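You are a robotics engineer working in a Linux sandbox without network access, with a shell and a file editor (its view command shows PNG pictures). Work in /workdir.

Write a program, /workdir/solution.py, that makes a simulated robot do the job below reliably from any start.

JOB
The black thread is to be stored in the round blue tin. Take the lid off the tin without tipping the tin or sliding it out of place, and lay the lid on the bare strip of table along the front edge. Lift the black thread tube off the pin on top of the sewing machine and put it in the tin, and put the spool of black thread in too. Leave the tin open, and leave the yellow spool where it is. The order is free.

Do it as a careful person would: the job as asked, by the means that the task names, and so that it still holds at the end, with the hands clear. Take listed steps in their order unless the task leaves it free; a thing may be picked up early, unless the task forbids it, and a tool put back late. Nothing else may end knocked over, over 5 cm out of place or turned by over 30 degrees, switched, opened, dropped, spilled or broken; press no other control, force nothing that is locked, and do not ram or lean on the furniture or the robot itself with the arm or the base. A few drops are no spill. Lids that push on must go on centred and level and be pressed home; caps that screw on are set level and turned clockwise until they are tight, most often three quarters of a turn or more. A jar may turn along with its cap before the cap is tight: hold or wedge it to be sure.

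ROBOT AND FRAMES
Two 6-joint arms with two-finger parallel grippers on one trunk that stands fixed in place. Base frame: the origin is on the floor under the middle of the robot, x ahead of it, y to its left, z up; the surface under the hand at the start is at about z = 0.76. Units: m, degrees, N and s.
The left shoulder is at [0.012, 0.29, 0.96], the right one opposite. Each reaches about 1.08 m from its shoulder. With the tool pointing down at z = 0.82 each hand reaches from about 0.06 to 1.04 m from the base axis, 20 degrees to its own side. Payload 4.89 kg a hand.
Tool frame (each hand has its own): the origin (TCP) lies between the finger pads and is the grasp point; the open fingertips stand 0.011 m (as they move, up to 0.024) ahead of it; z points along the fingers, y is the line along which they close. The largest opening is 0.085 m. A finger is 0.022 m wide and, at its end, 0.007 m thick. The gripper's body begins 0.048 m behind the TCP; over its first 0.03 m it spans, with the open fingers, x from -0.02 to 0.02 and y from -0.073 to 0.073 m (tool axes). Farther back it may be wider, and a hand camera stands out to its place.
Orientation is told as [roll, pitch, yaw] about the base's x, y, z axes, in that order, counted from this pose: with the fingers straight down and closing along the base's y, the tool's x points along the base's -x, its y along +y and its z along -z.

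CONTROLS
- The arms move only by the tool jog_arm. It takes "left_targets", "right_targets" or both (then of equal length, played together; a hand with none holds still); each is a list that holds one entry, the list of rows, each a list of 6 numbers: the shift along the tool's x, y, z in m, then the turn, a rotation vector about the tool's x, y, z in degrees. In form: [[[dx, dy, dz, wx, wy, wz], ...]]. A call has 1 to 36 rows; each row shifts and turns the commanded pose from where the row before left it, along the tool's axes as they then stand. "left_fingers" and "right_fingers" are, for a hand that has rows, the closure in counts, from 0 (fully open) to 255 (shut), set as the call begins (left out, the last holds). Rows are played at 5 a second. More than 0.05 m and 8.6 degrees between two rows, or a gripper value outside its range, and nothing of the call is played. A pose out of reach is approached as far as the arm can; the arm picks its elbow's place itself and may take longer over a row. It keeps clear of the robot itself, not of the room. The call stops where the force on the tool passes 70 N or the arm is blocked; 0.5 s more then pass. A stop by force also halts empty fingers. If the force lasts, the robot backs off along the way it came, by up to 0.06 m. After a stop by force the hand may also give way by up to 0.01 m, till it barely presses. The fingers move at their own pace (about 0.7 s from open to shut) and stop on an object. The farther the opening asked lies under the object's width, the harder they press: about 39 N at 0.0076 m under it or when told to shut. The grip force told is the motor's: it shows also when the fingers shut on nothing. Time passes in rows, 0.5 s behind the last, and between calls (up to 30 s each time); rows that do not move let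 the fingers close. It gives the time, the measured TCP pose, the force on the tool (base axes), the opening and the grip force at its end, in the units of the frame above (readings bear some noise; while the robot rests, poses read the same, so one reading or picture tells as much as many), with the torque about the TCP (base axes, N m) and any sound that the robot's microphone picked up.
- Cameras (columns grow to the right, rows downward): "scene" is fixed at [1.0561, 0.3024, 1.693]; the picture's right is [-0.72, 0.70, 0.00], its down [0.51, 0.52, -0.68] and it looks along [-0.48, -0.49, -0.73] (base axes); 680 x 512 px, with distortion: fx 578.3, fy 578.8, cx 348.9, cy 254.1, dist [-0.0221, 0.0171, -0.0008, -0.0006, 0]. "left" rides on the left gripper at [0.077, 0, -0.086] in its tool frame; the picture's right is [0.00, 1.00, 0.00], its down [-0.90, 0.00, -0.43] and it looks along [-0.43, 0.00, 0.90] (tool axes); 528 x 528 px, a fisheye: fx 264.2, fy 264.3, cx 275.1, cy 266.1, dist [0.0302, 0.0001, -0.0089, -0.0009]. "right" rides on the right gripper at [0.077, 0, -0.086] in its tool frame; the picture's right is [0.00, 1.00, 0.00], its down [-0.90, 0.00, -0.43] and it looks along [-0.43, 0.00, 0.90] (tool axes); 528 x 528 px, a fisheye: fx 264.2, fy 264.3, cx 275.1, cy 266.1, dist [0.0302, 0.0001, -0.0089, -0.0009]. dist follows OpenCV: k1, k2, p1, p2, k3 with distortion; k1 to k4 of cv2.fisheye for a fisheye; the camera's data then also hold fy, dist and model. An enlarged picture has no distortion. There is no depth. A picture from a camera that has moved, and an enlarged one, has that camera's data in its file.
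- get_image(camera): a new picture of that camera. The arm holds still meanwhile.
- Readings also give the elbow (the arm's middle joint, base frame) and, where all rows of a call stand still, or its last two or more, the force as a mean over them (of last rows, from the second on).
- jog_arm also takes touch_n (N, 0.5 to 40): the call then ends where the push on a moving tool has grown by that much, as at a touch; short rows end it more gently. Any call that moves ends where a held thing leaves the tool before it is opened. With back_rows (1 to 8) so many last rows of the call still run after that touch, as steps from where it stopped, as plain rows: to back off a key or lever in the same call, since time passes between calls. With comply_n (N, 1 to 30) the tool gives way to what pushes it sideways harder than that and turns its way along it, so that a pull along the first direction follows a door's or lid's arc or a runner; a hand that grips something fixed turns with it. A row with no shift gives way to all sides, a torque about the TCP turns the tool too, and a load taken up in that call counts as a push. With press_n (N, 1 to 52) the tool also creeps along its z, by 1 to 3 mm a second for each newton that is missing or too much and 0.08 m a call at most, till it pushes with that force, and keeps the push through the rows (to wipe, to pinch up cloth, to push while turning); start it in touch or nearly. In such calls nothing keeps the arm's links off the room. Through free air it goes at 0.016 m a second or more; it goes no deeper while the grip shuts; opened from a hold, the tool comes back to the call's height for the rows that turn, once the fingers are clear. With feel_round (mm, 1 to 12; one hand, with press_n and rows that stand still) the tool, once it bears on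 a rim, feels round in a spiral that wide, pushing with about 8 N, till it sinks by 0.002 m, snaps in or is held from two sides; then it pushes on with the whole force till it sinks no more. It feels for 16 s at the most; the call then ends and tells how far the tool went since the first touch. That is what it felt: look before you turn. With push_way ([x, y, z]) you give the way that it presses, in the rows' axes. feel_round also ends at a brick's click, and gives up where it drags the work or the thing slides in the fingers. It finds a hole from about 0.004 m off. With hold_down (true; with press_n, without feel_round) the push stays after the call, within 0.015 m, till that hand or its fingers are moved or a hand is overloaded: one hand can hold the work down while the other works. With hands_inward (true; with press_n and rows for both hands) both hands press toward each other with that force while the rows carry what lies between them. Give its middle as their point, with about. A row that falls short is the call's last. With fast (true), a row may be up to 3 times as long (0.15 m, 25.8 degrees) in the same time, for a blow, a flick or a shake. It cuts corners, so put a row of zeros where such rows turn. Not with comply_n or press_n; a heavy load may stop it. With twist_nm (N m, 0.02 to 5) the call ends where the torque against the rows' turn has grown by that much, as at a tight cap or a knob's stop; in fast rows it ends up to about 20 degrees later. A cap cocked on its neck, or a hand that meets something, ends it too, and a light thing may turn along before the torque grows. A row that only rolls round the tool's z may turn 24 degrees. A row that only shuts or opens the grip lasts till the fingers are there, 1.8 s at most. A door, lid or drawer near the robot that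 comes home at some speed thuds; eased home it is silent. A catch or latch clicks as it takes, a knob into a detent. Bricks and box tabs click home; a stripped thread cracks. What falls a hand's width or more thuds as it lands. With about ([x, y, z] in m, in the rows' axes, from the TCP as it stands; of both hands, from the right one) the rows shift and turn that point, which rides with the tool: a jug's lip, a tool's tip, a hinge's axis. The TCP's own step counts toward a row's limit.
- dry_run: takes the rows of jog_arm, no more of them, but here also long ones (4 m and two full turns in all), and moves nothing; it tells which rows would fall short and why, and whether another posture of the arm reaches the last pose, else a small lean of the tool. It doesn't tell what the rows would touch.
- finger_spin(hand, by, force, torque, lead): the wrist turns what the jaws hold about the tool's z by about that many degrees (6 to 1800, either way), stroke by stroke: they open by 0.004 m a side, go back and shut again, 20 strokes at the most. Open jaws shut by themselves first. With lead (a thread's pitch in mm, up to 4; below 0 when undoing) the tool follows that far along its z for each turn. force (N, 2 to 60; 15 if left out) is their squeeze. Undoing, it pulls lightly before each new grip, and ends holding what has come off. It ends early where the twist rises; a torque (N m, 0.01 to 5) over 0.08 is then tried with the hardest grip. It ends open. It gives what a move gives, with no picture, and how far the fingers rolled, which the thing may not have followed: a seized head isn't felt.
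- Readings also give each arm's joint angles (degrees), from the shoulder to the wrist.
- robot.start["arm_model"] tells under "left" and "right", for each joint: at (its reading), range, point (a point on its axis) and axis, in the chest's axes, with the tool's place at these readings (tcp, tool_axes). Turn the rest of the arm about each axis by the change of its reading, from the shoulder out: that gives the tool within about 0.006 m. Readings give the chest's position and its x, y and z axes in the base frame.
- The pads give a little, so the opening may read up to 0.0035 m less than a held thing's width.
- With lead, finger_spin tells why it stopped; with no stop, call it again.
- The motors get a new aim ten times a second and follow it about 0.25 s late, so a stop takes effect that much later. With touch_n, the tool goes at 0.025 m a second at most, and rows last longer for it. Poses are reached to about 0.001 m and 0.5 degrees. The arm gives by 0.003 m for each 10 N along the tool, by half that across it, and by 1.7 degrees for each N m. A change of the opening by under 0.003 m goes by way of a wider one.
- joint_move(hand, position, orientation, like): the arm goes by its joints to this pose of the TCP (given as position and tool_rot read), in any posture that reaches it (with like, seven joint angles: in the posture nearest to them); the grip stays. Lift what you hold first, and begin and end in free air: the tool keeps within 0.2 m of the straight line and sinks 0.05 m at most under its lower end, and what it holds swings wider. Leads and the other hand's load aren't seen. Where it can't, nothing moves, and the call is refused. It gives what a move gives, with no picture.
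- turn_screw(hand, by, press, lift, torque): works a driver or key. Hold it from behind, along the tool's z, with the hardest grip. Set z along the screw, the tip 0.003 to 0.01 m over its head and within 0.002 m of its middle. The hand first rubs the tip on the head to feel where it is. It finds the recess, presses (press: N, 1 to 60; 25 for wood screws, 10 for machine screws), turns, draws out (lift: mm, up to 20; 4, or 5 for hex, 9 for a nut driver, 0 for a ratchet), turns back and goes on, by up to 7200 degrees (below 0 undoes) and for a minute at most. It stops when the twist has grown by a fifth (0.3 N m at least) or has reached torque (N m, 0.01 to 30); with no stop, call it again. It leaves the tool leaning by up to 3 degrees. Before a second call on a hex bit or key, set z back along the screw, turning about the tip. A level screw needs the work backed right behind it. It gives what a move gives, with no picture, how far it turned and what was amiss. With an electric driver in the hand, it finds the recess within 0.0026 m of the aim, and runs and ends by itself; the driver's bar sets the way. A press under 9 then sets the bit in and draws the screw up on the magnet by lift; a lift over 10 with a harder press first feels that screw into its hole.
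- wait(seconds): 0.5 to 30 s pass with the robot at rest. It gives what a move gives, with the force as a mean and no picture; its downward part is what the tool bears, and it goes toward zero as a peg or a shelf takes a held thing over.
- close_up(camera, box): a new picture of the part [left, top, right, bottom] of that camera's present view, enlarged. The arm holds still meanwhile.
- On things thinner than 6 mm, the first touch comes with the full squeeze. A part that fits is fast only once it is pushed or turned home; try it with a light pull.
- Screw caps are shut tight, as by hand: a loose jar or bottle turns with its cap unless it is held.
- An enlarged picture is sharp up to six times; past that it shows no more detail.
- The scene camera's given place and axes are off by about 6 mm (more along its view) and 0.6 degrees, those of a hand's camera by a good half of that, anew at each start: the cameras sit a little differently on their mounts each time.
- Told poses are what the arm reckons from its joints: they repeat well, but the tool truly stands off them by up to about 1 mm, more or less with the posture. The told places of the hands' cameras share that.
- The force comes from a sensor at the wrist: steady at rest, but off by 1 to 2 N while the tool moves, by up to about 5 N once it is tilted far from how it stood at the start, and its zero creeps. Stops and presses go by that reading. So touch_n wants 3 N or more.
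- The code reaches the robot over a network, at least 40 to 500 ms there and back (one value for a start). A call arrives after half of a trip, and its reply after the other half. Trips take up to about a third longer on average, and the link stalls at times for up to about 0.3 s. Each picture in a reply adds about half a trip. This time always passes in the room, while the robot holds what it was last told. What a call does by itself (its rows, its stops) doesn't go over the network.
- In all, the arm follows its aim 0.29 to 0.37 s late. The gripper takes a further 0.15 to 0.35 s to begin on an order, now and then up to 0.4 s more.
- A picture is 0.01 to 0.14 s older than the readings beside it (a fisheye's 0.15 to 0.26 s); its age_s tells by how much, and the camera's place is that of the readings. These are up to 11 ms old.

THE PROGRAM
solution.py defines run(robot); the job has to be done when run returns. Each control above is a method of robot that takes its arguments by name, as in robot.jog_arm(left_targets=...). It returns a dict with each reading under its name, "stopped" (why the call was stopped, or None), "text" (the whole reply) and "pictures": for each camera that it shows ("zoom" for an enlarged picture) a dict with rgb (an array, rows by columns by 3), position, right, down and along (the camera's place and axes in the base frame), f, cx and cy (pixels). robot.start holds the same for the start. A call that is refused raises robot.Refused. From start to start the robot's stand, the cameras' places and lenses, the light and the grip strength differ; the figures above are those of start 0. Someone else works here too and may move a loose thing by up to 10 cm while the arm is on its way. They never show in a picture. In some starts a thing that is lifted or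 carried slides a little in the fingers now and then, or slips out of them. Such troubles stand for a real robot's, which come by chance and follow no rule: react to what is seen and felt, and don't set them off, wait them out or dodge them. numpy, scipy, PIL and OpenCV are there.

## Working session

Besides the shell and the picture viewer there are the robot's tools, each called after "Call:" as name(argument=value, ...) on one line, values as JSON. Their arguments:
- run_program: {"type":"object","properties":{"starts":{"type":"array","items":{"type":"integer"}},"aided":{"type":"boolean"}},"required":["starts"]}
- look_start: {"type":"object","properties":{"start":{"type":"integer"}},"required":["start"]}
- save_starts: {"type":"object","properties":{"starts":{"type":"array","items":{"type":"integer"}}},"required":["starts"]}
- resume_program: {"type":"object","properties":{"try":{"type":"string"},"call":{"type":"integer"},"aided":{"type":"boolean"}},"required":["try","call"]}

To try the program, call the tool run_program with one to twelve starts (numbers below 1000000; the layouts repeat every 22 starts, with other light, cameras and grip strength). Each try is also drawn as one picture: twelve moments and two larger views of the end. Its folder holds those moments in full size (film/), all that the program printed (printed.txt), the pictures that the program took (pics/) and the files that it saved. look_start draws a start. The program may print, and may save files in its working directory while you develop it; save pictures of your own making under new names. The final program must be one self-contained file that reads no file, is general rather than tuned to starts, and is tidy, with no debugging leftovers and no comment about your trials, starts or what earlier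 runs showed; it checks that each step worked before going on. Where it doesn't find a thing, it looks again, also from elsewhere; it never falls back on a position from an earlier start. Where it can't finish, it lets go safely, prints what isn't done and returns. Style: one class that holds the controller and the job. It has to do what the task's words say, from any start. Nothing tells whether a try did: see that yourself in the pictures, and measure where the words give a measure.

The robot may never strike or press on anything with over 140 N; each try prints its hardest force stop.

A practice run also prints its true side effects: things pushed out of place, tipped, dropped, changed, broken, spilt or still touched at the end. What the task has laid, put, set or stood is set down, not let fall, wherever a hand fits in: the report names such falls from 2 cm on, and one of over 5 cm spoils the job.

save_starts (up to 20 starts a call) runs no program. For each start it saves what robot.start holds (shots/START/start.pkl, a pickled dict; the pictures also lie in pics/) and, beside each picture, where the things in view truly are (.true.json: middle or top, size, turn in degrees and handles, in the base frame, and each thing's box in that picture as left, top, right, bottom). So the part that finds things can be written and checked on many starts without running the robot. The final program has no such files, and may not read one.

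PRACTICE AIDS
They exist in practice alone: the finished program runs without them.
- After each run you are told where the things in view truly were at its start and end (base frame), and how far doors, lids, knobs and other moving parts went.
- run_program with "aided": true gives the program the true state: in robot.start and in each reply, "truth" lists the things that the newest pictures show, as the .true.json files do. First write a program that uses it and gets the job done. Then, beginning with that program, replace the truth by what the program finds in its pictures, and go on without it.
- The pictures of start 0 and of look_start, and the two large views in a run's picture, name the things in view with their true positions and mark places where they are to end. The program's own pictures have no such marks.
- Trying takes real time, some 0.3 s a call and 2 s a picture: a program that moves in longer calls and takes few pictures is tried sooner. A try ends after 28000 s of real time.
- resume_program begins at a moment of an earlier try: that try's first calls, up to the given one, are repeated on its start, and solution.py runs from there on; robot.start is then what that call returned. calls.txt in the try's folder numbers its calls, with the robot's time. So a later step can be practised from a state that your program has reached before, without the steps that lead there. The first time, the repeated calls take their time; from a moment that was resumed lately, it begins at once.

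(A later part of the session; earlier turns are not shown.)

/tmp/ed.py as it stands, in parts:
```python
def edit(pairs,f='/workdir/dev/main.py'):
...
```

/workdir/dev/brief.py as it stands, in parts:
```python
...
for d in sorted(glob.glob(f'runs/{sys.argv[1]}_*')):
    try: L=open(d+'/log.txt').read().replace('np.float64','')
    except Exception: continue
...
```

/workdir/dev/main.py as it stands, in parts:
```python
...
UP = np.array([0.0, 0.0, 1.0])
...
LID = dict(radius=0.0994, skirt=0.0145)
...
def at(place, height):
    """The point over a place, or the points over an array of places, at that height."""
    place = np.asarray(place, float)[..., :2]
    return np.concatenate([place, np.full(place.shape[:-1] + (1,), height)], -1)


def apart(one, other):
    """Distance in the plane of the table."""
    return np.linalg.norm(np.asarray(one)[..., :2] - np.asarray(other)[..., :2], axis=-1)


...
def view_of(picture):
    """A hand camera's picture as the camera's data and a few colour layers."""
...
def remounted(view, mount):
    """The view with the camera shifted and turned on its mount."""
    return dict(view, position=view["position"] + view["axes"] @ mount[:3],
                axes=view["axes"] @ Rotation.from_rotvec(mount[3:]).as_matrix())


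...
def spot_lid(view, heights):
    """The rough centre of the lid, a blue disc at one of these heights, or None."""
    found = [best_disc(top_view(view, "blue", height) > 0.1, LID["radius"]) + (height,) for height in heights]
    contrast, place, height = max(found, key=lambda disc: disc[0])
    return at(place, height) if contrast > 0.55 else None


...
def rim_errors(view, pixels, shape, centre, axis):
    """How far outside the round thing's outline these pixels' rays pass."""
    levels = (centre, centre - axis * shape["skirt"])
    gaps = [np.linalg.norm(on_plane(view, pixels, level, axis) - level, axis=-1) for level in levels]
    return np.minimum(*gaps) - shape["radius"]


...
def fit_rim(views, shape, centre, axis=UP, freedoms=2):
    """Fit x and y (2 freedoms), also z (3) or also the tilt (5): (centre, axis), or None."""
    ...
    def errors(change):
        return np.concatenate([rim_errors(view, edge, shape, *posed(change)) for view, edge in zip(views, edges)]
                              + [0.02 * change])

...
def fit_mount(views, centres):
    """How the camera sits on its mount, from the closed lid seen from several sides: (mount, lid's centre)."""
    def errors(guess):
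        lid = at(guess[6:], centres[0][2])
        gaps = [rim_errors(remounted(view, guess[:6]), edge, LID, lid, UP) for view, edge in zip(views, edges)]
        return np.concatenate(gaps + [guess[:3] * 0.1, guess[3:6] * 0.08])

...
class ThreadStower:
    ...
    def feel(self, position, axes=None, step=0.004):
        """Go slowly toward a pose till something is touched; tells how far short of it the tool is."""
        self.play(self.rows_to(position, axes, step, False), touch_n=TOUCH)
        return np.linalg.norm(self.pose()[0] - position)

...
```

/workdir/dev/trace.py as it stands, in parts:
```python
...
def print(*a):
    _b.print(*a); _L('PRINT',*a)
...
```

```bash
cd /workdir && for s in 400 402 410; do echo "=== $s"; sed 's/np.float64//g' runs/018_start$s/log.txt | grep -n -B14 -A3 "PRINT Trouble" | cut -c1-220; done; echo; echo ==== 017 calls 402; cut -c1-100 runs/017_start402/calls.txt | sed -n '70,86p'
```

```text
=== 400
136-  #72 t=144.5 jog_ [0.4786, 0.1104, 0.8506] [-0.4, -0.3, 0.0] F=[-0.2, 0.1, 0.9] o=0.0521 touch  
137-  #73 pic []
138-      spot_resting ['black spool'] -> [[0.4739, 0.1096, 0.7815], [0.0, 0.0, 1.0]] best ((0.91), [0.474, 0.11, 0.782], 1) other [] 0.2s
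139-      spot_yellow [] -> [0.436, 0.216]  0.0s
140-      choose_grip ['black spool'] -> [[0.4739, 0.1096, 0.79], '<(3, 3)>', 0.028]  0.1s
141-  #74 t=146.0 jog_ [0.4786, 0.1104, 0.8507] [-0.3, -0.3, 0.0] F=[-0.5, 0.1, 0.7] o=0.0521   
142-  #75 t=147.1 jog_ [0.4738, 0.1092, 0.8496] [0.2, 0.2, 0.0] F=[0.5, 0.0, 0.5] o=0.0521   
143-  #76 t=150.9 jog_ [0.4739, 0.1093, 0.79] [0.2, 0.2, 0.0] F=[0.1, 0.0, 0.7] o=0.0521 touch  
144-  #77 t=153.0 jog_ [0.4734, 0.1091, 0.7899] [0.0, 0.0, 0.0] F=[0.1, -0.1, 0.4] o=0.0289   
145-  #78 t=156.1 jog_ [0.4733, 0.1101, 0.9195] [0.0, 0.0, 0.0] F=[0.2, -0.3, 0.4] o=0.0289   
146-== take_from_table -> None
147-== set_in_tin ['black spool']
148-  #79 t=159.4 jog_ [0.4633, -0.0305, 0.9201] [-0.1, -0.1, 58.8] F=[-0.2, -0.2, 0.3] o=0.0  : thud
149-stopped in ro STOP stopped in row 13 (right hand): the held thing left the tool; the commanded pose is now the measured one
150:PRINT Trouble: the black spool slipped out of the fingers.
151-== let_go []
152-  #80 t=160.7 jog_ [0.4634, -0.0302, 0.9198] [-0.1, -0.1, 58.8] F=[-0.3, 0.1, 0.8] o=0.0   
153-  #81 t=162.8 jog_ [0.463, -0.0302, 0.9901] [-0.1, -0.1, 58.8] F=[-0.4, 0.0, 0.0] o=0.0   
=== 402
80-  #43 t=81.2 jog_ [0.7474, -0.1401, 1.0837] [0.1, -65.0, -0.3] F=[1.0, 1.2, -0.3] o=0.0388   
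81-  #44 pic []
82-      spot_on_pin [] -> [1.0063, -0.1173, 0.9615] best ((0.93), [1.006, -0.117, 0.962], 1) other [((0.69), [0.661, -0.107, 1.04], 1)] 0.2s
83-  #45 t=84.1 jog_ [0.9092, -0.1171, 1.0685] [0.7, -75.2, -0.5] F=[1.0, 1.3, 0.3] o=0.0388   
84-  #46 pic []
85-      spot_on_pin [] -> [0.993, -0.1177, 0.9629] best ((0.93), [0.993, -0.118, 0.963], 1) other [] 0.0s
86-== find_on_pin -> [0.993, -0.1177, 0.9629]
87-== take_from_pin [[0.993, -0.1177, 0.9629]]
88-  #47 t=85.9 jog_ [0.9091, -0.1172, 1.0684] [0.7, -75.2, -0.5] F=[0.9, 1.6, 0.4] o=0.0496   
89-  #48 t=88.1 jog_ [0.9365, -0.1186, 0.9844] [-0.9, -74.9, 0.7] F=[1.5, 1.7, 0.5] o=0.0496   
90-  #49 t=91.5 jog_ [0.986, -0.1173, 0.971] [-0.9, -74.9, 0.7] F=[1.3, 1.1, 0.4] o=0.0496 touch  
91-  #50 t=93.1 jog_ [0.9857, -0.1171, 0.9717] [0.0, -75.0, 0.3] F=[1.4, 2.0, 0.8] o=0.012   
92-  #51 t=95.9 jog_ [0.9862, -0.1175, 1.0342] [-0.2, -74.9, -0.1] F=[1.8, 1.2, -0.3] o=0.012   
93-  #52 t=98.1 jog_ [0.8362, -0.1179, 1.0341] [0.3, -74.8, -0.3] F=[2.2, 1.5, 0.0] o=0.0  : thud 
94:PRINT Trouble: the thread tube slipped out of the fingers.
95-== let_go []
96-  #53 t=99.1 jog_ [0.8361, -0.1178, 1.0342] [0.3, -74.8, -0.3] F=[1.7, 1.8, -0.1] o=0.0   STOP stopped in row 2 (right hand): the held thing left the tool; the commanded pose is now the measured one
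97-  #54 t=101.3 jog_ [0.7683, -0.1179, 1.0525] [0.3, -74.9, -0.3] F=[1.7, 1.4, -0.1] o=0.0   
=== 410
182-  #98 t=187.5 jog_ [0.5211, 0.1065, 0.8497] [0.2, -0.2, -0.1] F=[0.0, -0.1, 0.4] o=0.0525 touch  
183-  #99 pic []
184-      spot_resting ['black spool'] -> [[0.5227, 0.1052, 0.7815], [0.0, 0.0, 1.0]] best ((0.91), [0.523, 0.105, 0.782], 1) other [] 0.2s
185-      spot_yellow [] -> [0.486, 0.214]  0.0s
186-      choose_grip ['black spool'] -> [[0.5227, 0.1052, 0.79], '<(3, 3)>', 0.028]  0.1s
187-  #100 t=188.8 jog_ [0.5212, 0.1066, 0.8496] [0.3, -0.2, -0.1] F=[-0.2, -0.2, 0.3] o=0.0525   
188-  #101 t=190.0 jog_ [0.523, 0.1058, 0.8502] [-0.2, 0.1, 0.4] F=[0.3, -0.6, 0.2] o=0.0525   
189-  #102 t=193.9 jog_ [0.5226, 0.1048, 0.7894] [-0.2, 0.1, -0.1] F=[-0.1, -0.6, 0.6] o=0.0525 touch  
190-  #103 t=195.6 jog_ [0.5226, 0.1047, 0.7894] [-0.2, 0.1, -0.1] F=[-0.2, -0.6, 0.4] o=0.0291   
191-  #104 t=198.8 jog_ [0.523, 0.1053, 0.9196] [-0.2, 0.1, -0.1] F=[0.0, 0.2, -0.7] o=0.0282   
192-== take_from_table -> None
193-== set_in_tin ['black spool']
194-  #105 t=201.5 jog_ [0.5149, 0.0056, 0.9197] [0.3, -0.2, 42.0] F=[-0.2, -0.8, 0.2] o=0.0  : thud
195-stopped in ro STOP stopped in row 11 (right hand): the held thing left the tool; the commanded pose is now the measured one
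196:PRINT Trouble: the black spool slipped out of the fingers.
197-== let_go []
198-  #106 t=202.8 jog_ [0.5152, 0.0064, 0.9196] [0.3, -0.3, 41.8] F=[-0.2, -0.3, 0.3] o=0.0   
199-  #107 t=204.9 jog_ [0.5148, 0.0061, 0.9894] [0.3, -0.3, 41.8] F=[-0.2, -0.6, 0.2] o=0.0   

==== 017 calls 402
70 138.2 s jog_arm
71 144.2 s jog_arm
72 148.7 s jog_arm
73 148.8 s get_image
74 150.2 s jog_arm
75 151.4 s jog_arm
76 155.2 s jog_arm
77 156.6 s jog_arm
78 159.8 s jog_arm
79 164.7 s jog_arm
80 164.9 s get_image
81 171.0 s jog_arm
82 172.3 s jog_arm
83 174.9 s jog_arm
84 179.8 s jog_arm
85 180.0 s get_image
86 184.9 s jog_arm
```

```bash
cd /workdir && sed 's/np.float64//g' runs/018_start410/log.txt | awk '/PRINT Trouble/{f=1} f' | grep -v "pic \[\]" | cut -c1-200 | head -150
```

```text
PRINT Trouble: the black spool slipped out of the fingers.
== let_go []
  #106 t=202.8 jog_ [0.5152, 0.0064, 0.9196] [0.3, -0.3, 41.8] F=[-0.2, -0.3, 0.3] o=0.0   
  #107 t=204.9 jog_ [0.5148, 0.0061, 0.9894] [0.3, -0.3, 41.8] F=[-0.2, -0.6, 0.2] o=0.0   
== let_go -> None
== is_stored ['black spool']
== find_tin []
  #108 t=207.7 jog_ [0.5834, -0.1423, 1.0339] [0.1, 0.0, 0.2] F=[-0.2, 0.1, -0.2] o=0.0   
      spot_tin [] -> [0.508, -0.144, 0.845]  0.0s
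      fit_rim [] -> [[0.5065, -0.1422, 0.845], [0.0, 0.0, 1.0]]  0.0s
== find_tin -> None
  #110 t=209.9 jog_ [0.5086, -0.1424, 0.9202] [0.1, 0.1, -0.3] F=[-0.4, -0.5, 0.2] o=0.0   
      spot_resting ['black spool'] -> None best ((0.46), [0.502, -0.183, 0.774], 0) other [] 0.1s
  #112 t=212.1 jog_ [0.5839, -0.2165, 0.9202] [-0.1, -0.2, 0.3] F=[-0.2, -0.4, -0.3] o=0.0   
      spot_resting ['black spool'] -> None best ((0.48), [0.507, -0.183, 0.774], 0) other [((0.12), [0.508, -0.147, 0.782], 1)] 0.2s
  #114 t=214.3 jog_ [0.6584, -0.1422, 0.9195] [-0.2, -0.1, -0.3] F=[0.0, -0.5, 0.6] o=0.0   
      spot_resting ['black spool'] -> None best ((0.56), [0.508, -0.177, 0.774], 0) other [] 0.1s
  #116 t=216.5 jog_ [0.5829, -0.0677, 0.9206] [0.1, 0.3, 0.2] F=[0.3, -0.6, 0.0] o=0.0   
      spot_resting ['black spool'] -> None  0.0s
== is_stored -> False
== find_tin []
  #118 t=218.8 jog_ [0.5839, -0.1424, 1.0347] [0.1, -0.3, 0.2] F=[-0.1, -0.3, 0.0] o=0.0   
      spot_tin [] -> [0.508, -0.144, 0.845]  0.0s
      fit_rim [] -> [[0.5064, -0.1419, 0.845], [0.0, 0.0, 1.0]]  0.0s
== find_tin -> None
== take_from_table ['black spool']
== find_on_table ['black spool']
  #120 t=221.1 jog_ [0.5926, 0.0058, 1.0338] [-0.1, 0.1, -0.2] F=[-0.3, -0.5, 0.5] o=0.0   
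      spot_resting ['black spool'] -> [[0.5284, 0.0526, 0.774], [-0.0158, -0.9999, 0.0]] best ((0.81), [0.528, 0.053, 0.774], 0) other [((0.08), [0.537, 0.074, 0.782], 1)] 0.2s
== find_on_table -> [[0.5284, 0.0526, 0.774], [-0.0158, -0.9999, 0.0]]
      choose_grip ['black spool'] -> [[0.5284, 0.0526, 0.7855], '<(3, 3)>', 0.028]  0.0s
  #122 t=223.1 jog_ [0.5927, 0.0056, 1.0339] [0.0, 0.1, -0.2] F=[-0.1, -0.4, -0.3] o=0.0515   
  #123 t=227.8 jog_ [0.4284, 0.0524, 0.92] [-0.1, -0.2, -90.9] F=[-0.3, -0.2, 0.4] o=0.0515   
  #124 t=233.6 jog_ [0.5282, 0.0532, 0.919] [-0.1, -0.2, -90.9] F=[-0.1, -0.4, -0.2] o=0.0515 touch  
  #125 t=238.2 jog_ [0.5285, 0.0534, 0.8461] [0.1, 0.2, -90.9] F=[0.2, 0.1, 0.4] o=0.0515 touch  
      spot_resting ['black spool'] -> [[0.5206, 0.0565, 0.774], [0.0153, 0.9999, 0.0]] best ((0.92), [0.521, 0.056, 0.774], 0) other [] 0.1s
      spot_yellow [] -> None  0.0s
      choose_grip ['black spool'] -> [[0.5206, 0.0565, 0.7855], '<(3, 3)>', 0.028]  0.0s
  #127 t=239.3 jog_ [0.5285, 0.0534, 0.8461] [0.1, 0.2, -90.9] F=[0.1, 0.0, 0.7] o=0.0515   
  #128 t=240.5 jog_ [0.52, 0.0566, 0.8446] [0.2, 0.2, -90.9] F=[0.1, -0.4, 0.3] o=0.0515   
  #129 t=244.2 jog_ [0.5202, 0.0568, 0.7866] [-0.1, -0.3, -90.9] F=[0.0, -0.4, 0.6] o=0.0515 touch  
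  #130 t=245.9 jog_ [0.5201, 0.0568, 0.7867] [-0.2, -0.3, -90.9] F=[-0.2, 0.0, 0.7] o=0.0163   
  #131 t=249.1 jog_ [0.521, 0.0566, 0.9202] [-0.1, -0.2, -90.9] F=[-0.2, -0.3, -0.4] o=0.0163   
== take_from_table -> None
== set_in_tin ['black spool']
  #132 t=257.0 jog_ [0.5062, -0.1056, 0.9197] [0.2, -0.3, 88.4] F=[-0.1, -0.1, -0.4] o=0.0163   
  #133 t=258.3 jog_ [0.5058, -0.1065, 0.9194] [0.2, -0.3, 89.9] F=[0.0, -0.2, -0.2] o=0.0163   
      fit_rim [] -> [[0.5079, -0.1446, 0.845], [0.0, 0.0, 1.0]]  0.0s
  #135 t=266.1 jog_ [0.5062, -0.1067, 0.7906] [-0.2, -0.1, 89.9] F=[0.4, 0.0, 1.2] o=0.0163 touch  STOP stopped in row 35 (right hand): the force on the tool changed by as much as was asked; the comma
  #136 t=267.2 jog_ [0.5062, -0.1067, 0.7905] [-0.2, -0.1, 89.9] F=[-0.4, 0.1, 1.2] o=0.0163 touch  STOP stopped in row 3 (right hand): the force on the tool changed by as much as was asked; the comma
  #137 t=268.5 jog_ [0.5061, -0.1067, 0.7906] [-0.2, -0.1, 89.9] F=[-0.3, -0.2, 0.3] o=0.0339   
  #138 t=271.7 jog_ [0.5063, -0.1062, 0.9199] [0.0, 0.3, 89.9] F=[0.1, -0.4, -0.3] o=0.0339   
== set_in_tin -> None
== is_stored ['black spool']
== find_tin []
  #139 t=276.4 jog_ [0.5834, -0.1416, 1.0346] [0.1, -0.2, 0.0] F=[-0.1, 0.0, 0.1] o=0.0339   
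      spot_tin [] -> [0.508, -0.144, 0.845]  0.0s
      fit_rim [] -> [[0.5065, -0.142, 0.845], [0.0, 0.0, 1.0]]  0.0s
== find_tin -> None
  #141 t=278.7 jog_ [0.5083, -0.1415, 0.9197] [0.1, -0.2, 0.0] F=[0.3, -0.4, 0.4] o=0.0339   
      spot_resting ['black spool'] -> [[0.5074, -0.1056, 0.774], [-0.0035, 1.0, 0.0]] best ((0.82), [0.507, -0.105, 0.774], 0) other [((0.43), [0.502, -0.183, 0.774], 0)] 0.3s
== is_stored -> True
== lid_is_laid []
== find_lid []
  #143 t=282.4 jog_ [0.5834, -0.413, 1.0343] [-0.2, 0.1, 0.1] F=[-0.2, -0.2, -0.1] o=0.0339   
      spot_lid [] -> [0.504, -0.408, 0.7745]  0.0s
  #145 t=284.3 jog_ [0.5504, -0.328, 1.004] [0.2, 0.2, 0.0] F=[0.1, -0.5, 0.4] o=0.0339   
  #147 t=286.7 jog_ [0.5515, -0.4875, 1.0046] [-0.2, 0.0, 0.1] F=[0.2, -0.3, 0.0] o=0.0339   
      fit_rim [] -> None  0.1s
      fit_rim [] -> None  0.1s
      fit_rim [] -> None  0.1s
  #149 t=289.9 jog_ [0.7167, -0.3499, 1.0573] [0.0, -15.0, -0.1] F=[0.7, -0.4, -1.1] o=0.0339   
      spot_lid [] -> None  0.0s
  #151 t=292.9 jog_ [0.4765, -0.3512, 1.0564] [0.1, -15.0, -0.2] F=[1.4, -0.6, -1.4] o=0.0339   
      spot_lid [] -> [0.5, -0.408, 0.7745]  0.0s
  #153 t=294.8 jog_ [0.5471, -0.3275, 1.0037] [0.0, 0.0, 0.2] F=[-0.5, -0.3, 0.5] o=0.0339   
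  #155 t=297.3 jog_ [0.547, -0.4877, 1.0044] [0.0, 0.0, 0.2] F=[-0.3, -0.2, 0.0] o=0.0339   
      fit_rim [] -> None  0.1s
      fit_rim [] -> None  0.1s
      fit_rim [] -> None  0.1s
  #157 t=300.2 jog_ [0.7165, -0.5509, 1.0568] [0.1, -14.9, -0.1] F=[0.8, -0.2, -1.2] o=0.0339   
      spot_lid [] -> None  0.0s
  #159 t=303.3 jog_ [0.4762, -0.5494, 1.0565] [0.1, -14.9, -0.1] F=[1.2, -0.1, -0.9] o=0.0339   
      spot_lid [] -> [0.512, -0.408, 0.7745]  0.0s
  #161 t=306.4 jog_ [0.5596, -0.3285, 1.003] [-0.3, -0.2, -0.1] F=[-0.2, -0.7, 0.3] o=0.0339   
  #163 t=308.8 jog_ [0.559, -0.4878, 1.0042] [-0.1, -0.2, -0.1] F=[-0.5, 0.0, 0.7] o=0.0339   
      fit_rim [] -> None  0.1s
      fit_rim [] -> None  0.1s
      fit_rim [] -> None  0.1s
  #165 t=313.2 jog_ [0.7164, -0.1497, 1.0579] [0.3, -14.8, 0.1] F=[1.1, -0.2, -1.3] o=0.0339   
      spot_lid [] -> None  0.0s
  #167 t=316.3 jog_ [0.4771, -0.1504, 1.0562] [0.0, -14.8, 0.2] F=[1.1, 0.1, -1.0] o=0.0339   
      spot_lid [] -> [0.492, -0.4, 0.7745]  0.0s
  #169 t=319.0 jog_ [0.538, -0.3199, 1.0052] [-0.3, -0.3, -0.1] F=[-0.1, -0.3, 0.1] o=0.0339   
  #171 t=321.4 jog_ [0.5383, -0.4798, 1.0032] [0.2, 0.2, 0.0] F=[0.2, 0.5, 0.7] o=0.0339   
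      fit_rim [] -> None  0.1s
      fit_rim [] -> None  0.1s
      fit_rim [] -> [[0.5052, -0.4125, 0.7742], [0.077, -0.0545, 0.9955]]  0.2s
      fit_rim [] -> None  0.1s
== find_lid -> [[0.5052, -0.4125, 0.7742], [0.0, 0.0, 1.0]]
== lid_is_laid -> True
== is_stored ['thread tube']
== find_tin []
  #173 t=325.7 jog_ [0.5852, -0.1424, 1.0336] [0.0, -0.1, 0.0] F=[0.2, -0.1, 0.1] o=0.0339   
      spot_tin [] -> [0.508, -0.144, 0.845]  0.0s
      fit_rim [] -> [[0.5072, -0.1427, 0.845], [0.0, 0.0, 1.0]]  0.0s
== find_tin -> None
  #175 t=328.0 jog_ [0.5087, -0.1425, 0.9206] [-0.1, -0.3, 0.0] F=[0.3, -0.5, 0.0] o=0.0339   
      spot_resting ['thread tube'] -> None best ((0.41), [0.51, -0.103, 0.766], 0) other [] 0.1s
  #177 t=330.1 jog_ [0.5847, -0.2182, 0.919] [0.2, 0.2, 0.0] F=[-0.2, -0.6, 0.4] o=0.0339   
      spot_resting ['thread tube'] -> [[0.5063, -0.1749, 0.7665], [-0.0391, -0.9992, 0.0]] best ((0.93), [0.506, -0.175, 0.766], 0) other [((0.51), [0.521, -0.119, 0.766], 0)] 0.2s
== is_stored -> True
== is_stored ['black spool']
== find_tin []
  #179 t=332.6 jog_ [0.5839, -0.1419, 1.0342] [0.1, 0.1, 0.0] F=[0.1, -0.9, -0.1] o=0.0339   
      spot_tin [] -> [0.508, -0.144, 0.845]  0.0s
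      fit_rim [] -> [[0.5065, -0.142, 0.845], [0.0, 0.0, 1.0]]  0.0s
== find_tin -> None
  #181 t=334.9 jog_ [0.5087, -0.1421, 0.9199] [-0.1, -0.2, 0.0] F=[-0.3, -0.6, 0.5] o=0.0339   
      spot_resting ['black spool'] -> [[0.5073, -0.1057, 0.774], [0.0043, 1.0, 0.0]] best ((0.82), [0.508, -0.106, 0.774], 0) other [((0.44), [0.502, -0.183, 0.774], 0)] 0.3s
== is_stored -> True
  #183 t=337.8 jog_ [0.5092, -0.1419, 1.0593] [-0.1, -0.2, 0.0] F=[0.0, -0.3, 0.1] o=0.0339   
PRINT Done: the lid is set down on the front strip.
PRINT Done: the thread tube is set down in the tin.
PRINT Done: the black spool is set down in the tin.
```

```bash
cd /workdir && cut -c1-100 runs/017_start402/calls.txt | sed -n '86,98p'; sed 's/np.float64//g' runs/018_start410/log.txt | grep -v "pic \[\]" | cut -c1-200 | head -110
```

```text
86 184.9 s jog_arm
87 185.1 s get_image
88 191.2 s jog_arm
89 192.5 s jog_arm
90 195.1 s jog_arm
91 200.0 s jog_arm
92 200.1 s get_image
93 203.5 s jog_arm
94 204.9 s jog_arm
95 207.2 s jog_arm
96 210.6 s jog_arm
97 210.8 s get_image
98 213.2 s jog_arm
  #1 t=4.5 jog_ [0.4228, -0.2153, 1.2536] [0.0, -0.1, -0.1] F=[0.3, 0.3, 0.2] o=0.0851   
== calibrate []
  #2 t=7.4 jog_ [0.4998, -0.2151, 1.0345] [0.0, -0.1, -0.1] F=[0.2, -0.1, 0.4] o=0.0851   
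      spot_lid [] -> [0.504, -0.14, 0.8455]  0.0s
  #4 t=11.5 jog_ [0.53, -0.0672, 1.0334] [-0.1, 0.1, 70.2] F=[0.4, -0.5, 0.1] o=0.0851   
  #6 t=15.5 jog_ [0.5807, -0.1402, 0.9939] [-0.1, 0.2, 0.0] F=[0.1, 0.1, 0.5] o=0.0851   
  #8 t=19.6 jog_ [0.5306, -0.2123, 0.9732] [0.1, 0.2, -70.0] F=[0.1, -0.1, 0.3] o=0.0851   
      spot_lid [] -> [0.508, -0.144, 0.8455]  0.0s
      spot_lid [] -> [0.504, -0.14, 0.8455]  0.0s
      spot_lid [] -> [0.504, -0.136, 0.8455]  0.0s
      fit_mount [] -> [[-0.0045, -0.0044, 0.003, -0.0217, 0.0009, 0.0457], [0.5054, -0.1392, 0.8455]]  0.1s
== calibrate -> None
== lid_is_laid []
== lid_is_laid -> False
== lay_lid []
== find_lid []
  #10 t=23.8 jog_ [0.582, -0.1394, 1.0344] [-0.3, -0.1, -0.4] F=[0.2, -0.5, -0.1] o=0.0851   
      spot_lid [] -> [0.508, -0.14, 0.845]  0.0s
  #12 t=25.7 jog_ [0.5546, -0.0598, 1.0047] [0.4, 0.1, 0.0] F=[0.5, -0.3, 0.5] o=0.0851   
  #14 t=28.1 jog_ [0.5562, -0.2202, 1.0042] [0.0, 0.1, 0.5] F=[-0.1, 0.0, 0.1] o=0.0851   
      fit_rim [] -> None  0.1s
      fit_rim [] -> None  0.1s
      fit_rim [] -> [[0.5078, -0.1427, 0.8432], [0.0653, -0.0229, 0.9976]]  0.2s
      fit_rim [] -> None  0.1s
== find_lid -> [[0.5078, -0.1427, 0.8432], [0.0, 0.0, 1.0]]
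== choose_lid_place []
  #16 t=31.4 jog_ [0.5839, -0.4025, 1.0341] [0.1, 0.1, 0.0] F=[-0.1, 0.7, 0.5] o=0.0851   
== choose_lid_place -> [0.4985, -0.4108]
  #18 t=33.0 jog_ [0.5839, -0.4024, 1.0341] [0.0, 0.1, 0.0] F=[0.4, 0.2, 0.5] o=0.0506   
  #19 t=36.3 jog_ [0.5085, -0.1429, 0.9496] [0.1, 0.1, 0.0] F=[-0.2, -0.3, 0.2] o=0.0506   
  #20 t=37.7 jog_ [0.5087, -0.143, 0.9225] [-0.2, -0.4, 0.0] F=[0.0, -0.5, 0.3] o=0.0499   
      fit_rim [] -> [[0.5017, -0.1437, 0.8432], [0.0, 0.0, 1.0]]  0.0s
  #22 t=38.9 jog_ [0.5014, -0.1434, 0.912] [0.1, 0.1, 0.0] F=[0.0, 0.0, -0.1] o=0.0499   
== weigh []
  #23 t=40.1 wait [0.5014, -0.1434, 0.912] [0.1, 0.1, 0.0] F=[0.2, 0.2, 0.2] o=0.0499   
== weigh -> -0.1
  #24 t=42.8 jog_ [0.5016, -0.1437, 0.8715] [0.1, 0.1, 0.0] F=[-0.1, 0.0, 0.6] o=0.0499 touch  
  #25 t=45.0 jog_ [0.5015, -0.143, 0.874] [0.1, -0.1, 0.0] F=[-1.6, 0.6, 7.0] o=0.0211   
  #26 t=47.1 jog_ [0.5014, -0.1432, 0.8819] [0.0, -0.1, 0.0] F=[0.1, -0.2, -1.8] o=0.0211  : pop 
== weigh []
  #27 t=48.3 wait [0.5013, -0.1432, 0.8819] [0.0, -0.1, 0.0] F=[0.2, -0.2, -1.8] o=0.0211   
== weigh -> 1.45
  #28 t=49.8 jog_ [0.5013, -0.1432, 0.9198] [0.0, -0.1, 0.0] F=[0.1, -0.2, -1.5] o=0.0211   
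  #29 t=53.7 jog_ [0.4982, -0.4109, 0.9209] [-0.1, -0.1, 0.0] F=[-0.3, 0.1, -0.9] o=0.0211   
  #30 t=55.7 jog_ [0.4984, -0.4107, 0.8432] [0.0, 0.2, 0.0] F=[0.5, -0.3, -0.5] o=0.0211   
  #31 t=58.7 jog_ [0.4981, -0.4104, 0.8029] [0.0, 0.1, -0.1] F=[0.3, -0.3, -0.7] o=0.0211 touch  STOP stopped in row 12 (right hand): the force on the tool changed by as much as was asked; the command
  #32 t=59.8 jog_ [0.498, -0.4104, 0.8029] [0.0, 0.2, -0.1] F=[-0.8, -0.9, 2.3] o=0.0211 touch  STOP stopped in row 3 (right hand): the force on the tool changed by as much as was asked; the commanded
  #33 t=61.2 jog_ [0.498, -0.4104, 0.8029] [0.0, 0.2, -0.1] F=[-0.4, -0.5, 0.1] o=0.0387   
  #34 t=63.5 jog_ [0.4972, -0.4106, 0.9197] [0.0, 0.2, -0.1] F=[0.2, -0.6, -0.2] o=0.0387   
== lay_lid -> None
== lid_is_laid []
== find_lid []
  #35 t=65.6 jog_ [0.5751, -0.4102, 1.0348] [-0.1, 0.0, -0.1] F=[-0.4, -0.3, -0.3] o=0.0387   
      spot_lid [] -> [0.504, -0.408, 0.7745]  0.0s
  #37 t=67.5 jog_ [0.5504, -0.3282, 1.0034] [0.1, -0.2, -0.1] F=[0.5, -0.5, 0.1] o=0.0387   
  #39 t=69.9 jog_ [0.5513, -0.4877, 1.0041] [0.1, -0.1, -0.1] F=[-0.4, -0.1, -0.2] o=0.0387   
      fit_rim [] -> None  0.1s
      fit_rim [] -> None  0.1s
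      fit_rim [] -> None  0.1s
  #41 t=72.7 jog_ [0.4766, -0.3502, 1.0566] [-0.3, -14.9, 0.1] F=[1.3, -0.2, -1.4] o=0.0387   
      spot_lid [] -> [0.5, -0.408, 0.7745]  0.0s
  #43 t=74.6 jog_ [0.5467, -0.3278, 1.0038] [0.1, -0.2, 0.0] F=[0.3, -0.5, 0.2] o=0.0387   
  #45 t=77.0 jog_ [0.5474, -0.488, 1.0043] [0.0, 0.0, 0.1] F=[-0.3, 0.1, 0.2] o=0.0387   
      fit_rim [] -> None  0.1s
      fit_rim [] -> None  0.1s
      fit_rim [] -> None  0.1s
  #47 t=80.3 jog_ [0.7171, -0.3491, 1.0565] [-0.1, -14.9, 0.2] F=[0.8, -0.2, -1.3] o=0.0387   
      spot_lid [] -> None  0.0s
  #49 t=84.0 jog_ [0.4764, -0.5508, 1.0567] [-0.1, -14.9, 0.2] F=[1.3, 0.3, -1.6] o=0.0387   
      spot_lid [] -> [0.512, -0.408, 0.7745]  0.0s
  #51 t=87.0 jog_ [0.5598, -0.3276, 1.0053] [0.4, -0.2, -0.2] F=[0.2, -0.3, 0.1] o=0.0387   
  #53 t=89.5 jog_ [0.5589, -0.4883, 1.0037] [0.0, 0.1, -0.2] F=[0.3, 0.2, -0.3] o=0.0387   
      fit_rim [] -> None  0.1s
      fit_rim [] -> None  0.1s
      fit_rim [] -> None  0.1s
  #55 t=92.2 jog_ [0.7165, -0.5496, 1.0567] [-0.2, -14.8, 0.2] F=[1.1, 0.0, -1.4] o=0.0387   
      spot_lid [] -> None  0.0s
  #57 t=97.1 jog_ [0.4763, -0.15, 1.0576] [0.0, -15.3, 0.1] F=[1.2, -0.4, -1.6] o=0.0387   
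      spot_lid [] -> [0.492, -0.4, 0.7745]  0.0s
  #59 t=99.8 jog_ [0.5387, -0.3203, 1.0035] [-0.1, 0.0, 0.2] F=[-0.1, 0.0, 0.4] o=0.0387   
  #61 t=102.2 jog_ [0.5386, -0.4794, 1.0031] [0.0, 0.0, -0.3] F=[0.3, -0.4, 0.3] o=0.0387   
      fit_rim [] -> None  0.1s
      fit_rim [] -> None  0.1s
      fit_rim [] -> [[0.5051, -0.4128, 0.775], [0.0652, -0.0637, 0.9958]]  0.2s
      fit_rim [] -> None  0.1s
== find_lid -> [[0.5051, -0.4128, 0.775], [0.0, 0.0, 1.0]]
== lid_is_laid -> True
== is_stored ['thread tube']
== is_stored -> False
== find_tin []
  #63 t=106.6 jog_ [0.5844, -0.1422, 1.0351] [0.3, 0.2, 0.1] F=[0.3, -0.6, 0.0] o=0.0387   
      spot_tin [] -> [0.508, -0.144, 0.845]  0.0s
      fit_rim [] -> [[0.5063, -0.1419, 0.845], [0.0, 0.0, 1.0]]  0.0s
== find_tin -> None
== find_on_pin []
  #65 t=110.4 jog_ [0.6967, -0.1428, 1.0835] [-0.2, -64.9, 0.2] F=[4.2, -1.3, -5.8] o=0.0387   
      spot_on_pin [] -> [0.942, -0.1203, 0.967] best ((0.91), [0.943, -0.12, 0.967], 1) other [((0.8), [1.033, 0.0, 0.909], 1)] 0.1s
  #67 t=112.8 jog_ [0.845, -0.1212, 1.0736] [-0.1, -75.1, 0.3] F=[4.5, -1.5, -5.7] o=0.0387   
      spot_on_pin [] -> [0.938, -0.1197, 0.9625] best ((0.92), [0.938, -0.12, 0.963], 1) other [] 0.0s
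== find_on_pin -> [0.938, -0.1197, 0.9625]
== take_from_pin [[0.938, -0.1197, 0.9625]]
  #69 t=114.3 jog_ [0.845, -0.1213, 1.0736] [-0.1, -75.1, 0.3] F=[4.9, -1.3, -5.8] o=0.0496   
  #70 t=116.6 jog_ [0.8825, -0.119, 0.9844] [-0.1, -75.1, -0.3] F=[5.0, -1.5, -5.8] o=0.0496   
  #71 t=119.9 jog_ [0.9292, -0.1193, 0.9694] [-0.1, -75.0, 0.2] F=[4.3, -2.1, -5.9] o=0.0496 touch  
  #72 t=121.7 jog_ [0.9292, -0.1193, 0.9694] [-0.1, -75.0, 0.2] F=[4.4, -2.1, -5.6] o=0.0125   
  #73 t=124.4 jog_ [0.93, -0.1196, 1.0353] [-0.1, -75.0, 0.2] F=[5.1, -1.7, -6.2] o=0.0122   
  #74 t=126.5 jog_ [0.7805, -0.1198, 1.0358] [-0.1, -75.0, 0.2] F=[4.7, -1.3, -6.0] o=0.0122   
== take_from_pin -> None
== set_in_tin ['thread tube']
  #75 t=132.4 jog_ [0.5063, -0.1754, 0.9203] [-0.3, -0.1, -90.2] F=[0.3, -0.2, 0.4] o=0.0115   
```

```bash
cd /workdir && ls runs/018_start410/pics/*_right.png | xargs -n1 basename | cut -c1-3 | tr '\n' ' '; echo; ls runs/017_start402/pics/*_right.png | xargs -n1 basename | cut -c1-3 | tr '\n' ' '
```

```text
000 004 006 009 011 014 016 018 021 026 046 048 050 053 055 057 060 062 065 067 070 072 075 077 080 082 085 095 103 105 107 109 116 123 135 137 139 141 144 146 148 154 163 170 172 175 177 179 181 183 185 188 190 192 194 196 199 201 203 205 207 209 212 214 216 
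000 004 006 009 011 014 016 018 021 026 046 048 051 053 056 058 070 078 081 083 085 087 094 103 109 112 118 124 126 128 131 133 135 137 140 142 144 
```

```bash
cd /workdir && for f in runs/01[4-8]*/log.txt; do echo -n "$(dirname $f | cut -d/ -f2) "; sed 's/np.float64//g' $f | grep fit_mount | head -1 | cut -d'>' -f2 | tr -d '\n'; echo "  rimNone $(grep -c 'fit_rim.*-> None' $f)"; done; cat runs/018_start410/pics/006_right.json; ls dev shots | head -60
```

```text
014_start209  [[0.0007, 0.0005, 0.0038, 0.0025, 0.0057, 0.0011], [0.506, -0.1396, 0.8455]]  0.1s  rimNone 0
014_start212  [[-0.0008, -0.0075, -0.0033, -0.0165, 0.0045, 0.001], [0.5042, -0.1397, 0.8455]]  0.1s  rimNone 0
014_start213  [[0.0004, -0.0015, -0.0043, -0.0004, 0.0014, 0.0005], [0.5546, -0.1408, 0.8455]]  0.1s  rimNone 0
014_start214  [[-0.0012, 0.0025, 0.0032, 0.0077, 0.0028, 0.0011], [0.4553, -0.1403, 0.8455]]  0.1s  rimNone 0
015_start300  [[-0.0009, -0.0006, -0.0033, 0.0013, 0.0114, 0.0007], [0.5055, -0.14, 0.8455]]  0.1s  rimNone 0
015_start301  [[0.005, -0.0001, -0.0013, -0.0053, -0.0017, -0.0008], [0.5551, -0.1394, 0.8455]]  0.1s  rimNone 0
015_start302  [[0.0013, 0.0018, -0.0033, -0.0023, 0.001, 0.0005], [0.4543, -0.1398, 0.8455]]  0.1s  rimNone 0
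015_start303  [[0.0033, -0.005, -0.0016, -0.0188, 0.0064, 0.0012], [0.5057, -0.141, 0.8455]]  0.1s  rimNone 0
015_start304  [[-0.0033, -0.0017, 0.0065, 0.0027, 0.0015, 0.0009], [0.455, -0.1398, 0.8455]]  0.1s  rimNone 0
015_start305  [[0.0001, 0.0028, 0.003, 0.0023, 0.0092, 0.0006], [0.5048, -0.14, 0.8455]]  0.1s  rimNone 0
015_start306  [[-0.0022, -0.0015, -0.0077, -0.0005, 0.0168, 0.0007], [0.5048, -0.141, 0.8455]]  0.1s  rimNone 0
015_start307  [[0.0004, 0.0013, 0.0001, 0.0042, -0.0013, -0.0005], [0.5036, -0.1406, 0.8455]]  0.1s  rimNone 0
015_start308  [[0.0015, -0.0074, 0.0054, -0.011, 0.0026, 0.0008], [0.5544, -0.1403, 0.8455]]  0.1s  rimNone 0
015_start309  [[-0.0022, 0.0002, -0.0043, -0.0063, -0.0001, -0.0003], [0.4547, -0.1401, 0.8455]]  0.1s  rimNone 0
015_start310  [[0.0005, 0.0003, 0.0019, 0.0031, 0.0091, 0.0009], [0.5055, -0.14, 0.8455]]  0.1s  rimNone 0
015_start311  [[0.0005, 0.0016, -0.0028, 0.0013, 0.0022, 0.001], [0.5545, -0.1394, 0.8455]]  0.1s  rimNone 0
016_start312  [[-0.003, -0.0001, -0.0048, 0.001, 0.0079, 0.0012], [0.455, -0.1399, 0.8455]]  0.1s  rimNone 0
016_start313  [[0.0027, -0.0041, -0.0009, -0.0235, 0.0064, 0.0011], [0.5047, -0.1402, 0.8455]]  0.1s  rimNone 0
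016_start314  [[-0.0009, -0.0013, 0.0001, -0.0008, 0.0059, 0.0015], [0.555, -0.1401, 0.8455]]  0.1s  rimNone 0
016_start315  [[0.0035, -0.0036, -0.0015, 0.0006, -0.0099, -0.0007], [0.455, -0.1402, 0.8455]]  0.1s  rimNone 0
016_start316  [[0.0039, -0.004, 0.0005, -0.0113, -0.0068, -0.0005], [0.5048, -0.1404, 0.8455]]  0.1s  rimNone 0
016_start317  [[0.0005, -0.007, 0.0046, -0.0152, -0.0002, -0.0002], [0.5556, -0.1394, 0.8455]]  0.1s  rimNone 0
016_start318  [[-0.0016, 0.003, -0.0021, -0.0035, 0.0026, 0.0015], [0.4553, -0.1412, 0.8455]]  0.1s  rimNone 0
016_start319  [[-0.0003, -0.0017, 0.0014, -0.0033, 0.007, 0.0011], [0.5049, -0.14, 0.8455]]  0.1s  rimNone 0
016_start320  [[0.0048, -0.0002, -0.0013, 0.0107, -0.0018, -0.0013], [0.5556, -0.1404, 0.8455]]  0.1s  rimNone 0
016_start321  [[-0.0069, -0.0037, 0.0016, -0.0164, 0.0221, 0.0008], [0.4536, -0.1415, 0.8455]]  0.1s  rimNone 0
016_start322  [[-0.001, 0.0004, 0.0023, 0.0106, -0.0013, -0.0005], [0.5056, -0.1409, 0.8455]]  0.1s  rimNone 0
016_start323  [[0.001, -0.0047, 0.0027, -0.0108, 0.0003, 0.0001], [0.5548, -0.14, 0.8455]]  0.1s  rimNone 0
018_start400  [[-0.0007, -0.0025, 0.005, -0.0226, 0.0053, 0.0014], [0.4553, -0.1396, 0.8455]]  0.1s  rimNone 0
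018_start402  [[0.0007, -0.001, -0.0022, -0.0052, 0.0012, 0.0006], [0.5565, -0.1398, 0.8455]]  0.1s  rimNone 0
018_start403  [[0.0009, 0.0007, 0.0016, -0.0068, -0.0003, -0.0], [0.4542, -0.1395, 0.8455]]  0.1s  rimNone 0
018_start410  [[-0.0045, -0.0044, 0.003, -0.0217, 0.0009, 0.0457], [0.5054, -0.1392, 0.8455]]  0.1s  rimNone 27
{"position": [0.5035, -0.1393, 1.1194], "right": [-0.9407, 0.3393, -0.0014], "down": [0.3057, 0.8496, 0.4298], "along": [0.147, 0.4038, -0.903], "f": 264.2, "cx": 275.1, "cy": 266.1, "fy": 264.3, "dist": [0.0302, 0.0001, -0.0089, -0.0009], "model": "fisheye", "age_s": 0.167}dev:
base.py
brief.py
data.py
e1.py
e2.py
e3.py
inject.py
keys.py
main.py
main_v1.py
main_v17.py
mont.py
quiet.py
trace.py
vis.py

shots:
0
1
10
11
12
13
14
15
16
17
18
19
2
20
200
201
202
203
204
205
206
207
208
209
21
210
211
212
213
214
215
22
23
24
25
26
27
28
29
3
30
31
```

```bash
cd /workdir && cat /tmp/ed.py; python - <<'E'
import sys
sys.path.insert(0,'/tmp')
from ed import edit
edit([
('''    def errors(guess):
        lid = at(guess[6:], centres[0][2])
        gaps = [rim_errors(remounted(view, guess[:6]), edge, LID, lid, UP) for view, edge in zip(views, edges)]
        return np.concatenate(gaps + [guess[:3] * 0.1, guess[3:6] * 0.08])
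''','''    def errors(guess, scale):
        """The edges' errors, with stray ones toned down, and a pull toward the camera's given place."""
        lid = at(guess[6:], centres[0][2])
        gaps = [rim_errors(remounted(view, guess[:6]), edge, LID, lid, UP) for view, edge in zip(views, edges)]
        return np.concatenate([scale * np.arctan(gap / scale) for gap in gaps] + [guess[:3] * 0.1, guess[3:6] * 0.08])
'''),
('''    for scale in (0.003, 0.0004):
        guess = optimize.least_squares(errors, guess, loss="cauchy", f_scale=scale, x_scale=0.001).x
''','''    for scale in (0.005, 0.0007):
        guess = optimize.least_squares(errors, guess, args=(scale,), x_scale=0.001).x
'''),
('''        short = self.feel(below, axes)
        if short > 0.045:
            return False
        for _ in range(6):
            before, short = short, self.feel(below, axes, step=0.002)
            if before - short < 0.001:
                break
        if short > 0.025:
            return False
        self.release''','''        short = self.feel(below, axes)
        if short > 0.045:  # more than the load can have slid in the fingers
            return False
        for _ in range(6):
            before, short = short, self.feel(below, axes, step=0.002)
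            if before - short < 0.001:
                break
        self.release'''),
])
E
cat > dev/e4.py <<'E'
import sys,glob,json,importlib.util,os,numpy as np
from PIL import Image
from multiprocessing import Pool
def load(p,n):
    s=importlib.util.spec_from_file_location(n,p); m=importlib.util.module_from_spec(s); s.loader.exec_module(m); return m
old=load('dev/main_v17.py','old'); new=load('dev/main.py','new')
def pic(d,n):
    j=json.load(open(f'{d}/pics/{n:03d}_right.json')); j['rgb']=np.array(Image.open(f'{d}/pics/{n:03d}_right.png').convert('RGB')); return j
def one(d):
    try: P={n:pic(d,n) for n in (6,9,11,16,18,26)}
    except Exception as e: return None
    out=[]
    for m in (old,new):
        V={n:m.view_of(p) for n,p in P.items()}
        vs=[V[6],V[9],V[11]]
        cs=[m.spot_lid(v,[0.8455]) for v in vs]
        mount,lid=m.fit_mount(vs,cs)
        true=np.array([0.455+0.05*round((lid[0]-0.455)/0.05),-0.14,0.8455])
        R={n:m.remounted(v,mount) for n,v in V.items()}
        side=m.fit_rim([R[16],R[18]],m.LID,lid,freedoms=5)
        close=m.fit_rim([R[26]],m.LID,lid)
        out.append((mount,m.apart(lid,true),np.nan if side is None else np.degrees(np.arccos(side[1][2])),np.nan if side is None else side[0][2]-0.8455,np.nan if close is None else m.apart(close[0],true)))
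    return d,out
if __name__=='__main__':
    ds=sorted(glob.glob('runs/01[4-9]_*')+glob.glob('runs/02*_*'))
    res=[r for r in Pool(4).map(one,ds) if r]
    print(len(res))
    for k,name in enumerate(('old','new')):
        A=np.array([o[k][1:] for _,o in res]); M=np.array([o[k][0] for _,o in res])
        print(name,'lid err, tilt, dz, close err: mean',np.nanmean(abs(A),0).round(4),'max',np.nanmax(abs(A),0).round(4),'nan',np.isnan(A).sum(0))
        print('   mount sd',M.std(0).round(4),'max',abs(M).max(0).round(4))
    for d,o in res:
        if any(not x[-1]<0.0025 or not x[2]<2 for x in o): print(d,[(x[0].round(4).tolist(),np.round(x[1:],4).tolist()) for x in o])
E
OMP_NUM_THREADS=1 python dev/e4.py
```

```text
def edit(pairs,f='/workdir/dev/main.py'):
    s=open(f).read()
    for a,b in pairs:
        if isinstance(a,tuple):
            i=s.index(a[0]); j=s.index(a[1],i); s=s[:i]+b+s[j:]
        else:
            assert s.count(a)==1,(s.count(a),a); s=s.replace(a,b)
    open(f,'w').write(s)
31
old lid err, tilt, dz, close err: mean [8.0000e-04 1.0428e+00 4.0000e-04 1.3000e-03] max [2.1000e-03 2.7461e+00 8.0000e-04 4.5000e-03] nan [0 1 1 0]
   mount sd [0.0027 0.0026 0.0042 0.009  0.0069 0.0081] max [0.0069 0.0075 0.0114 0.0226 0.0221 0.0457]
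new lid err, tilt, dz, close err: mean [7.000e-04 9.396e-01 4.000e-04 1.000e-03] max [2.1000e-03 1.9117e+00 8.0000e-04 3.2000e-03] nan [0 0 0 0]
   mount sd [0.0022 0.0021 0.0043 0.0057 0.0044 0.0021] max [0.005  0.0058 0.0113 0.0132 0.0119 0.0064]
runs/014_start212 [([-0.0008, -0.0075, -0.0033, -0.0165, 0.0045, 0.001], [0.0008, 1.2908, 0.0002, 0.0025]), ([-0.0006, -0.0058, -0.0025, -0.0099, 0.0033, 0.0017], [0.0008, 0.9602, 0.0, 0.0016])]
runs/016_start321 [([-0.0069, -0.0037, 0.0016, -0.0164, 0.0221, 0.0008], [0.0021, 2.7461, 0.0004, 0.0039]), ([-0.0046, -0.0018, 0.0024, -0.0094, 0.0105, 0.0053], [0.0021, 1.9117, -0.0001, 0.0032])]
runs/017_start406 [([0.001, -0.0027, 0.0068, -0.0168, 0.0032, 0.0016], [0.0011, 2.1066, 0.0002, 0.0023]), ([0.0006, -0.0011, 0.0076, -0.0104, 0.0041, 0.0022], [0.001, 1.7473, 0.0, 0.0014])]
runs/018_start400 [([-0.0007, -0.0025, 0.005, -0.0226, 0.0053, 0.0014], [0.0005, 2.1447, -0.0005, 0.0012]), ([-0.0009, -0.0001, 0.0061, -0.0132, 0.0047, 0.0031], [0.0004, 1.6313, -0.0007, 0.0004])]
runs/018_start410 [([-0.0045, -0.0044, 0.003, -0.0217, 0.0009, 0.0457], [0.0009, nan, nan, 0.0045]), ([-0.0027, -0.002, 0.0041, -0.0127, 0.0119, 0.0064], [0.0008, 1.7631, -0.0001, 0.0016])]
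```

```bash
cd /workdir && awk 'length>120' dev/main.py; cp dev/main.py solution.py && python -c "import solution" && md5sum solution.py && sed -n '/def set_down/,/return True/p' solution.py
```

```text
67d2cd21e35885fffee015229556f466  solution.py
    def set_down(self, position, axes):
        """Lower the load till it rests at about that pose, and let go; tells whether it got there.

        A first touch may be only the edge of a tilted load, so the hand feels on till it sinks no more.
        """
        below = position - UP * 0.008
        short = self.feel(below, axes)
        if short > 0.045:  # more than the load can have slid in the fingers
            return False
        for _ in range(6):
            before, short = short, self.feel(below, axes, step=0.002)
            if before - short < 0.001:
                break
        self.release(self.held)
        return True
```

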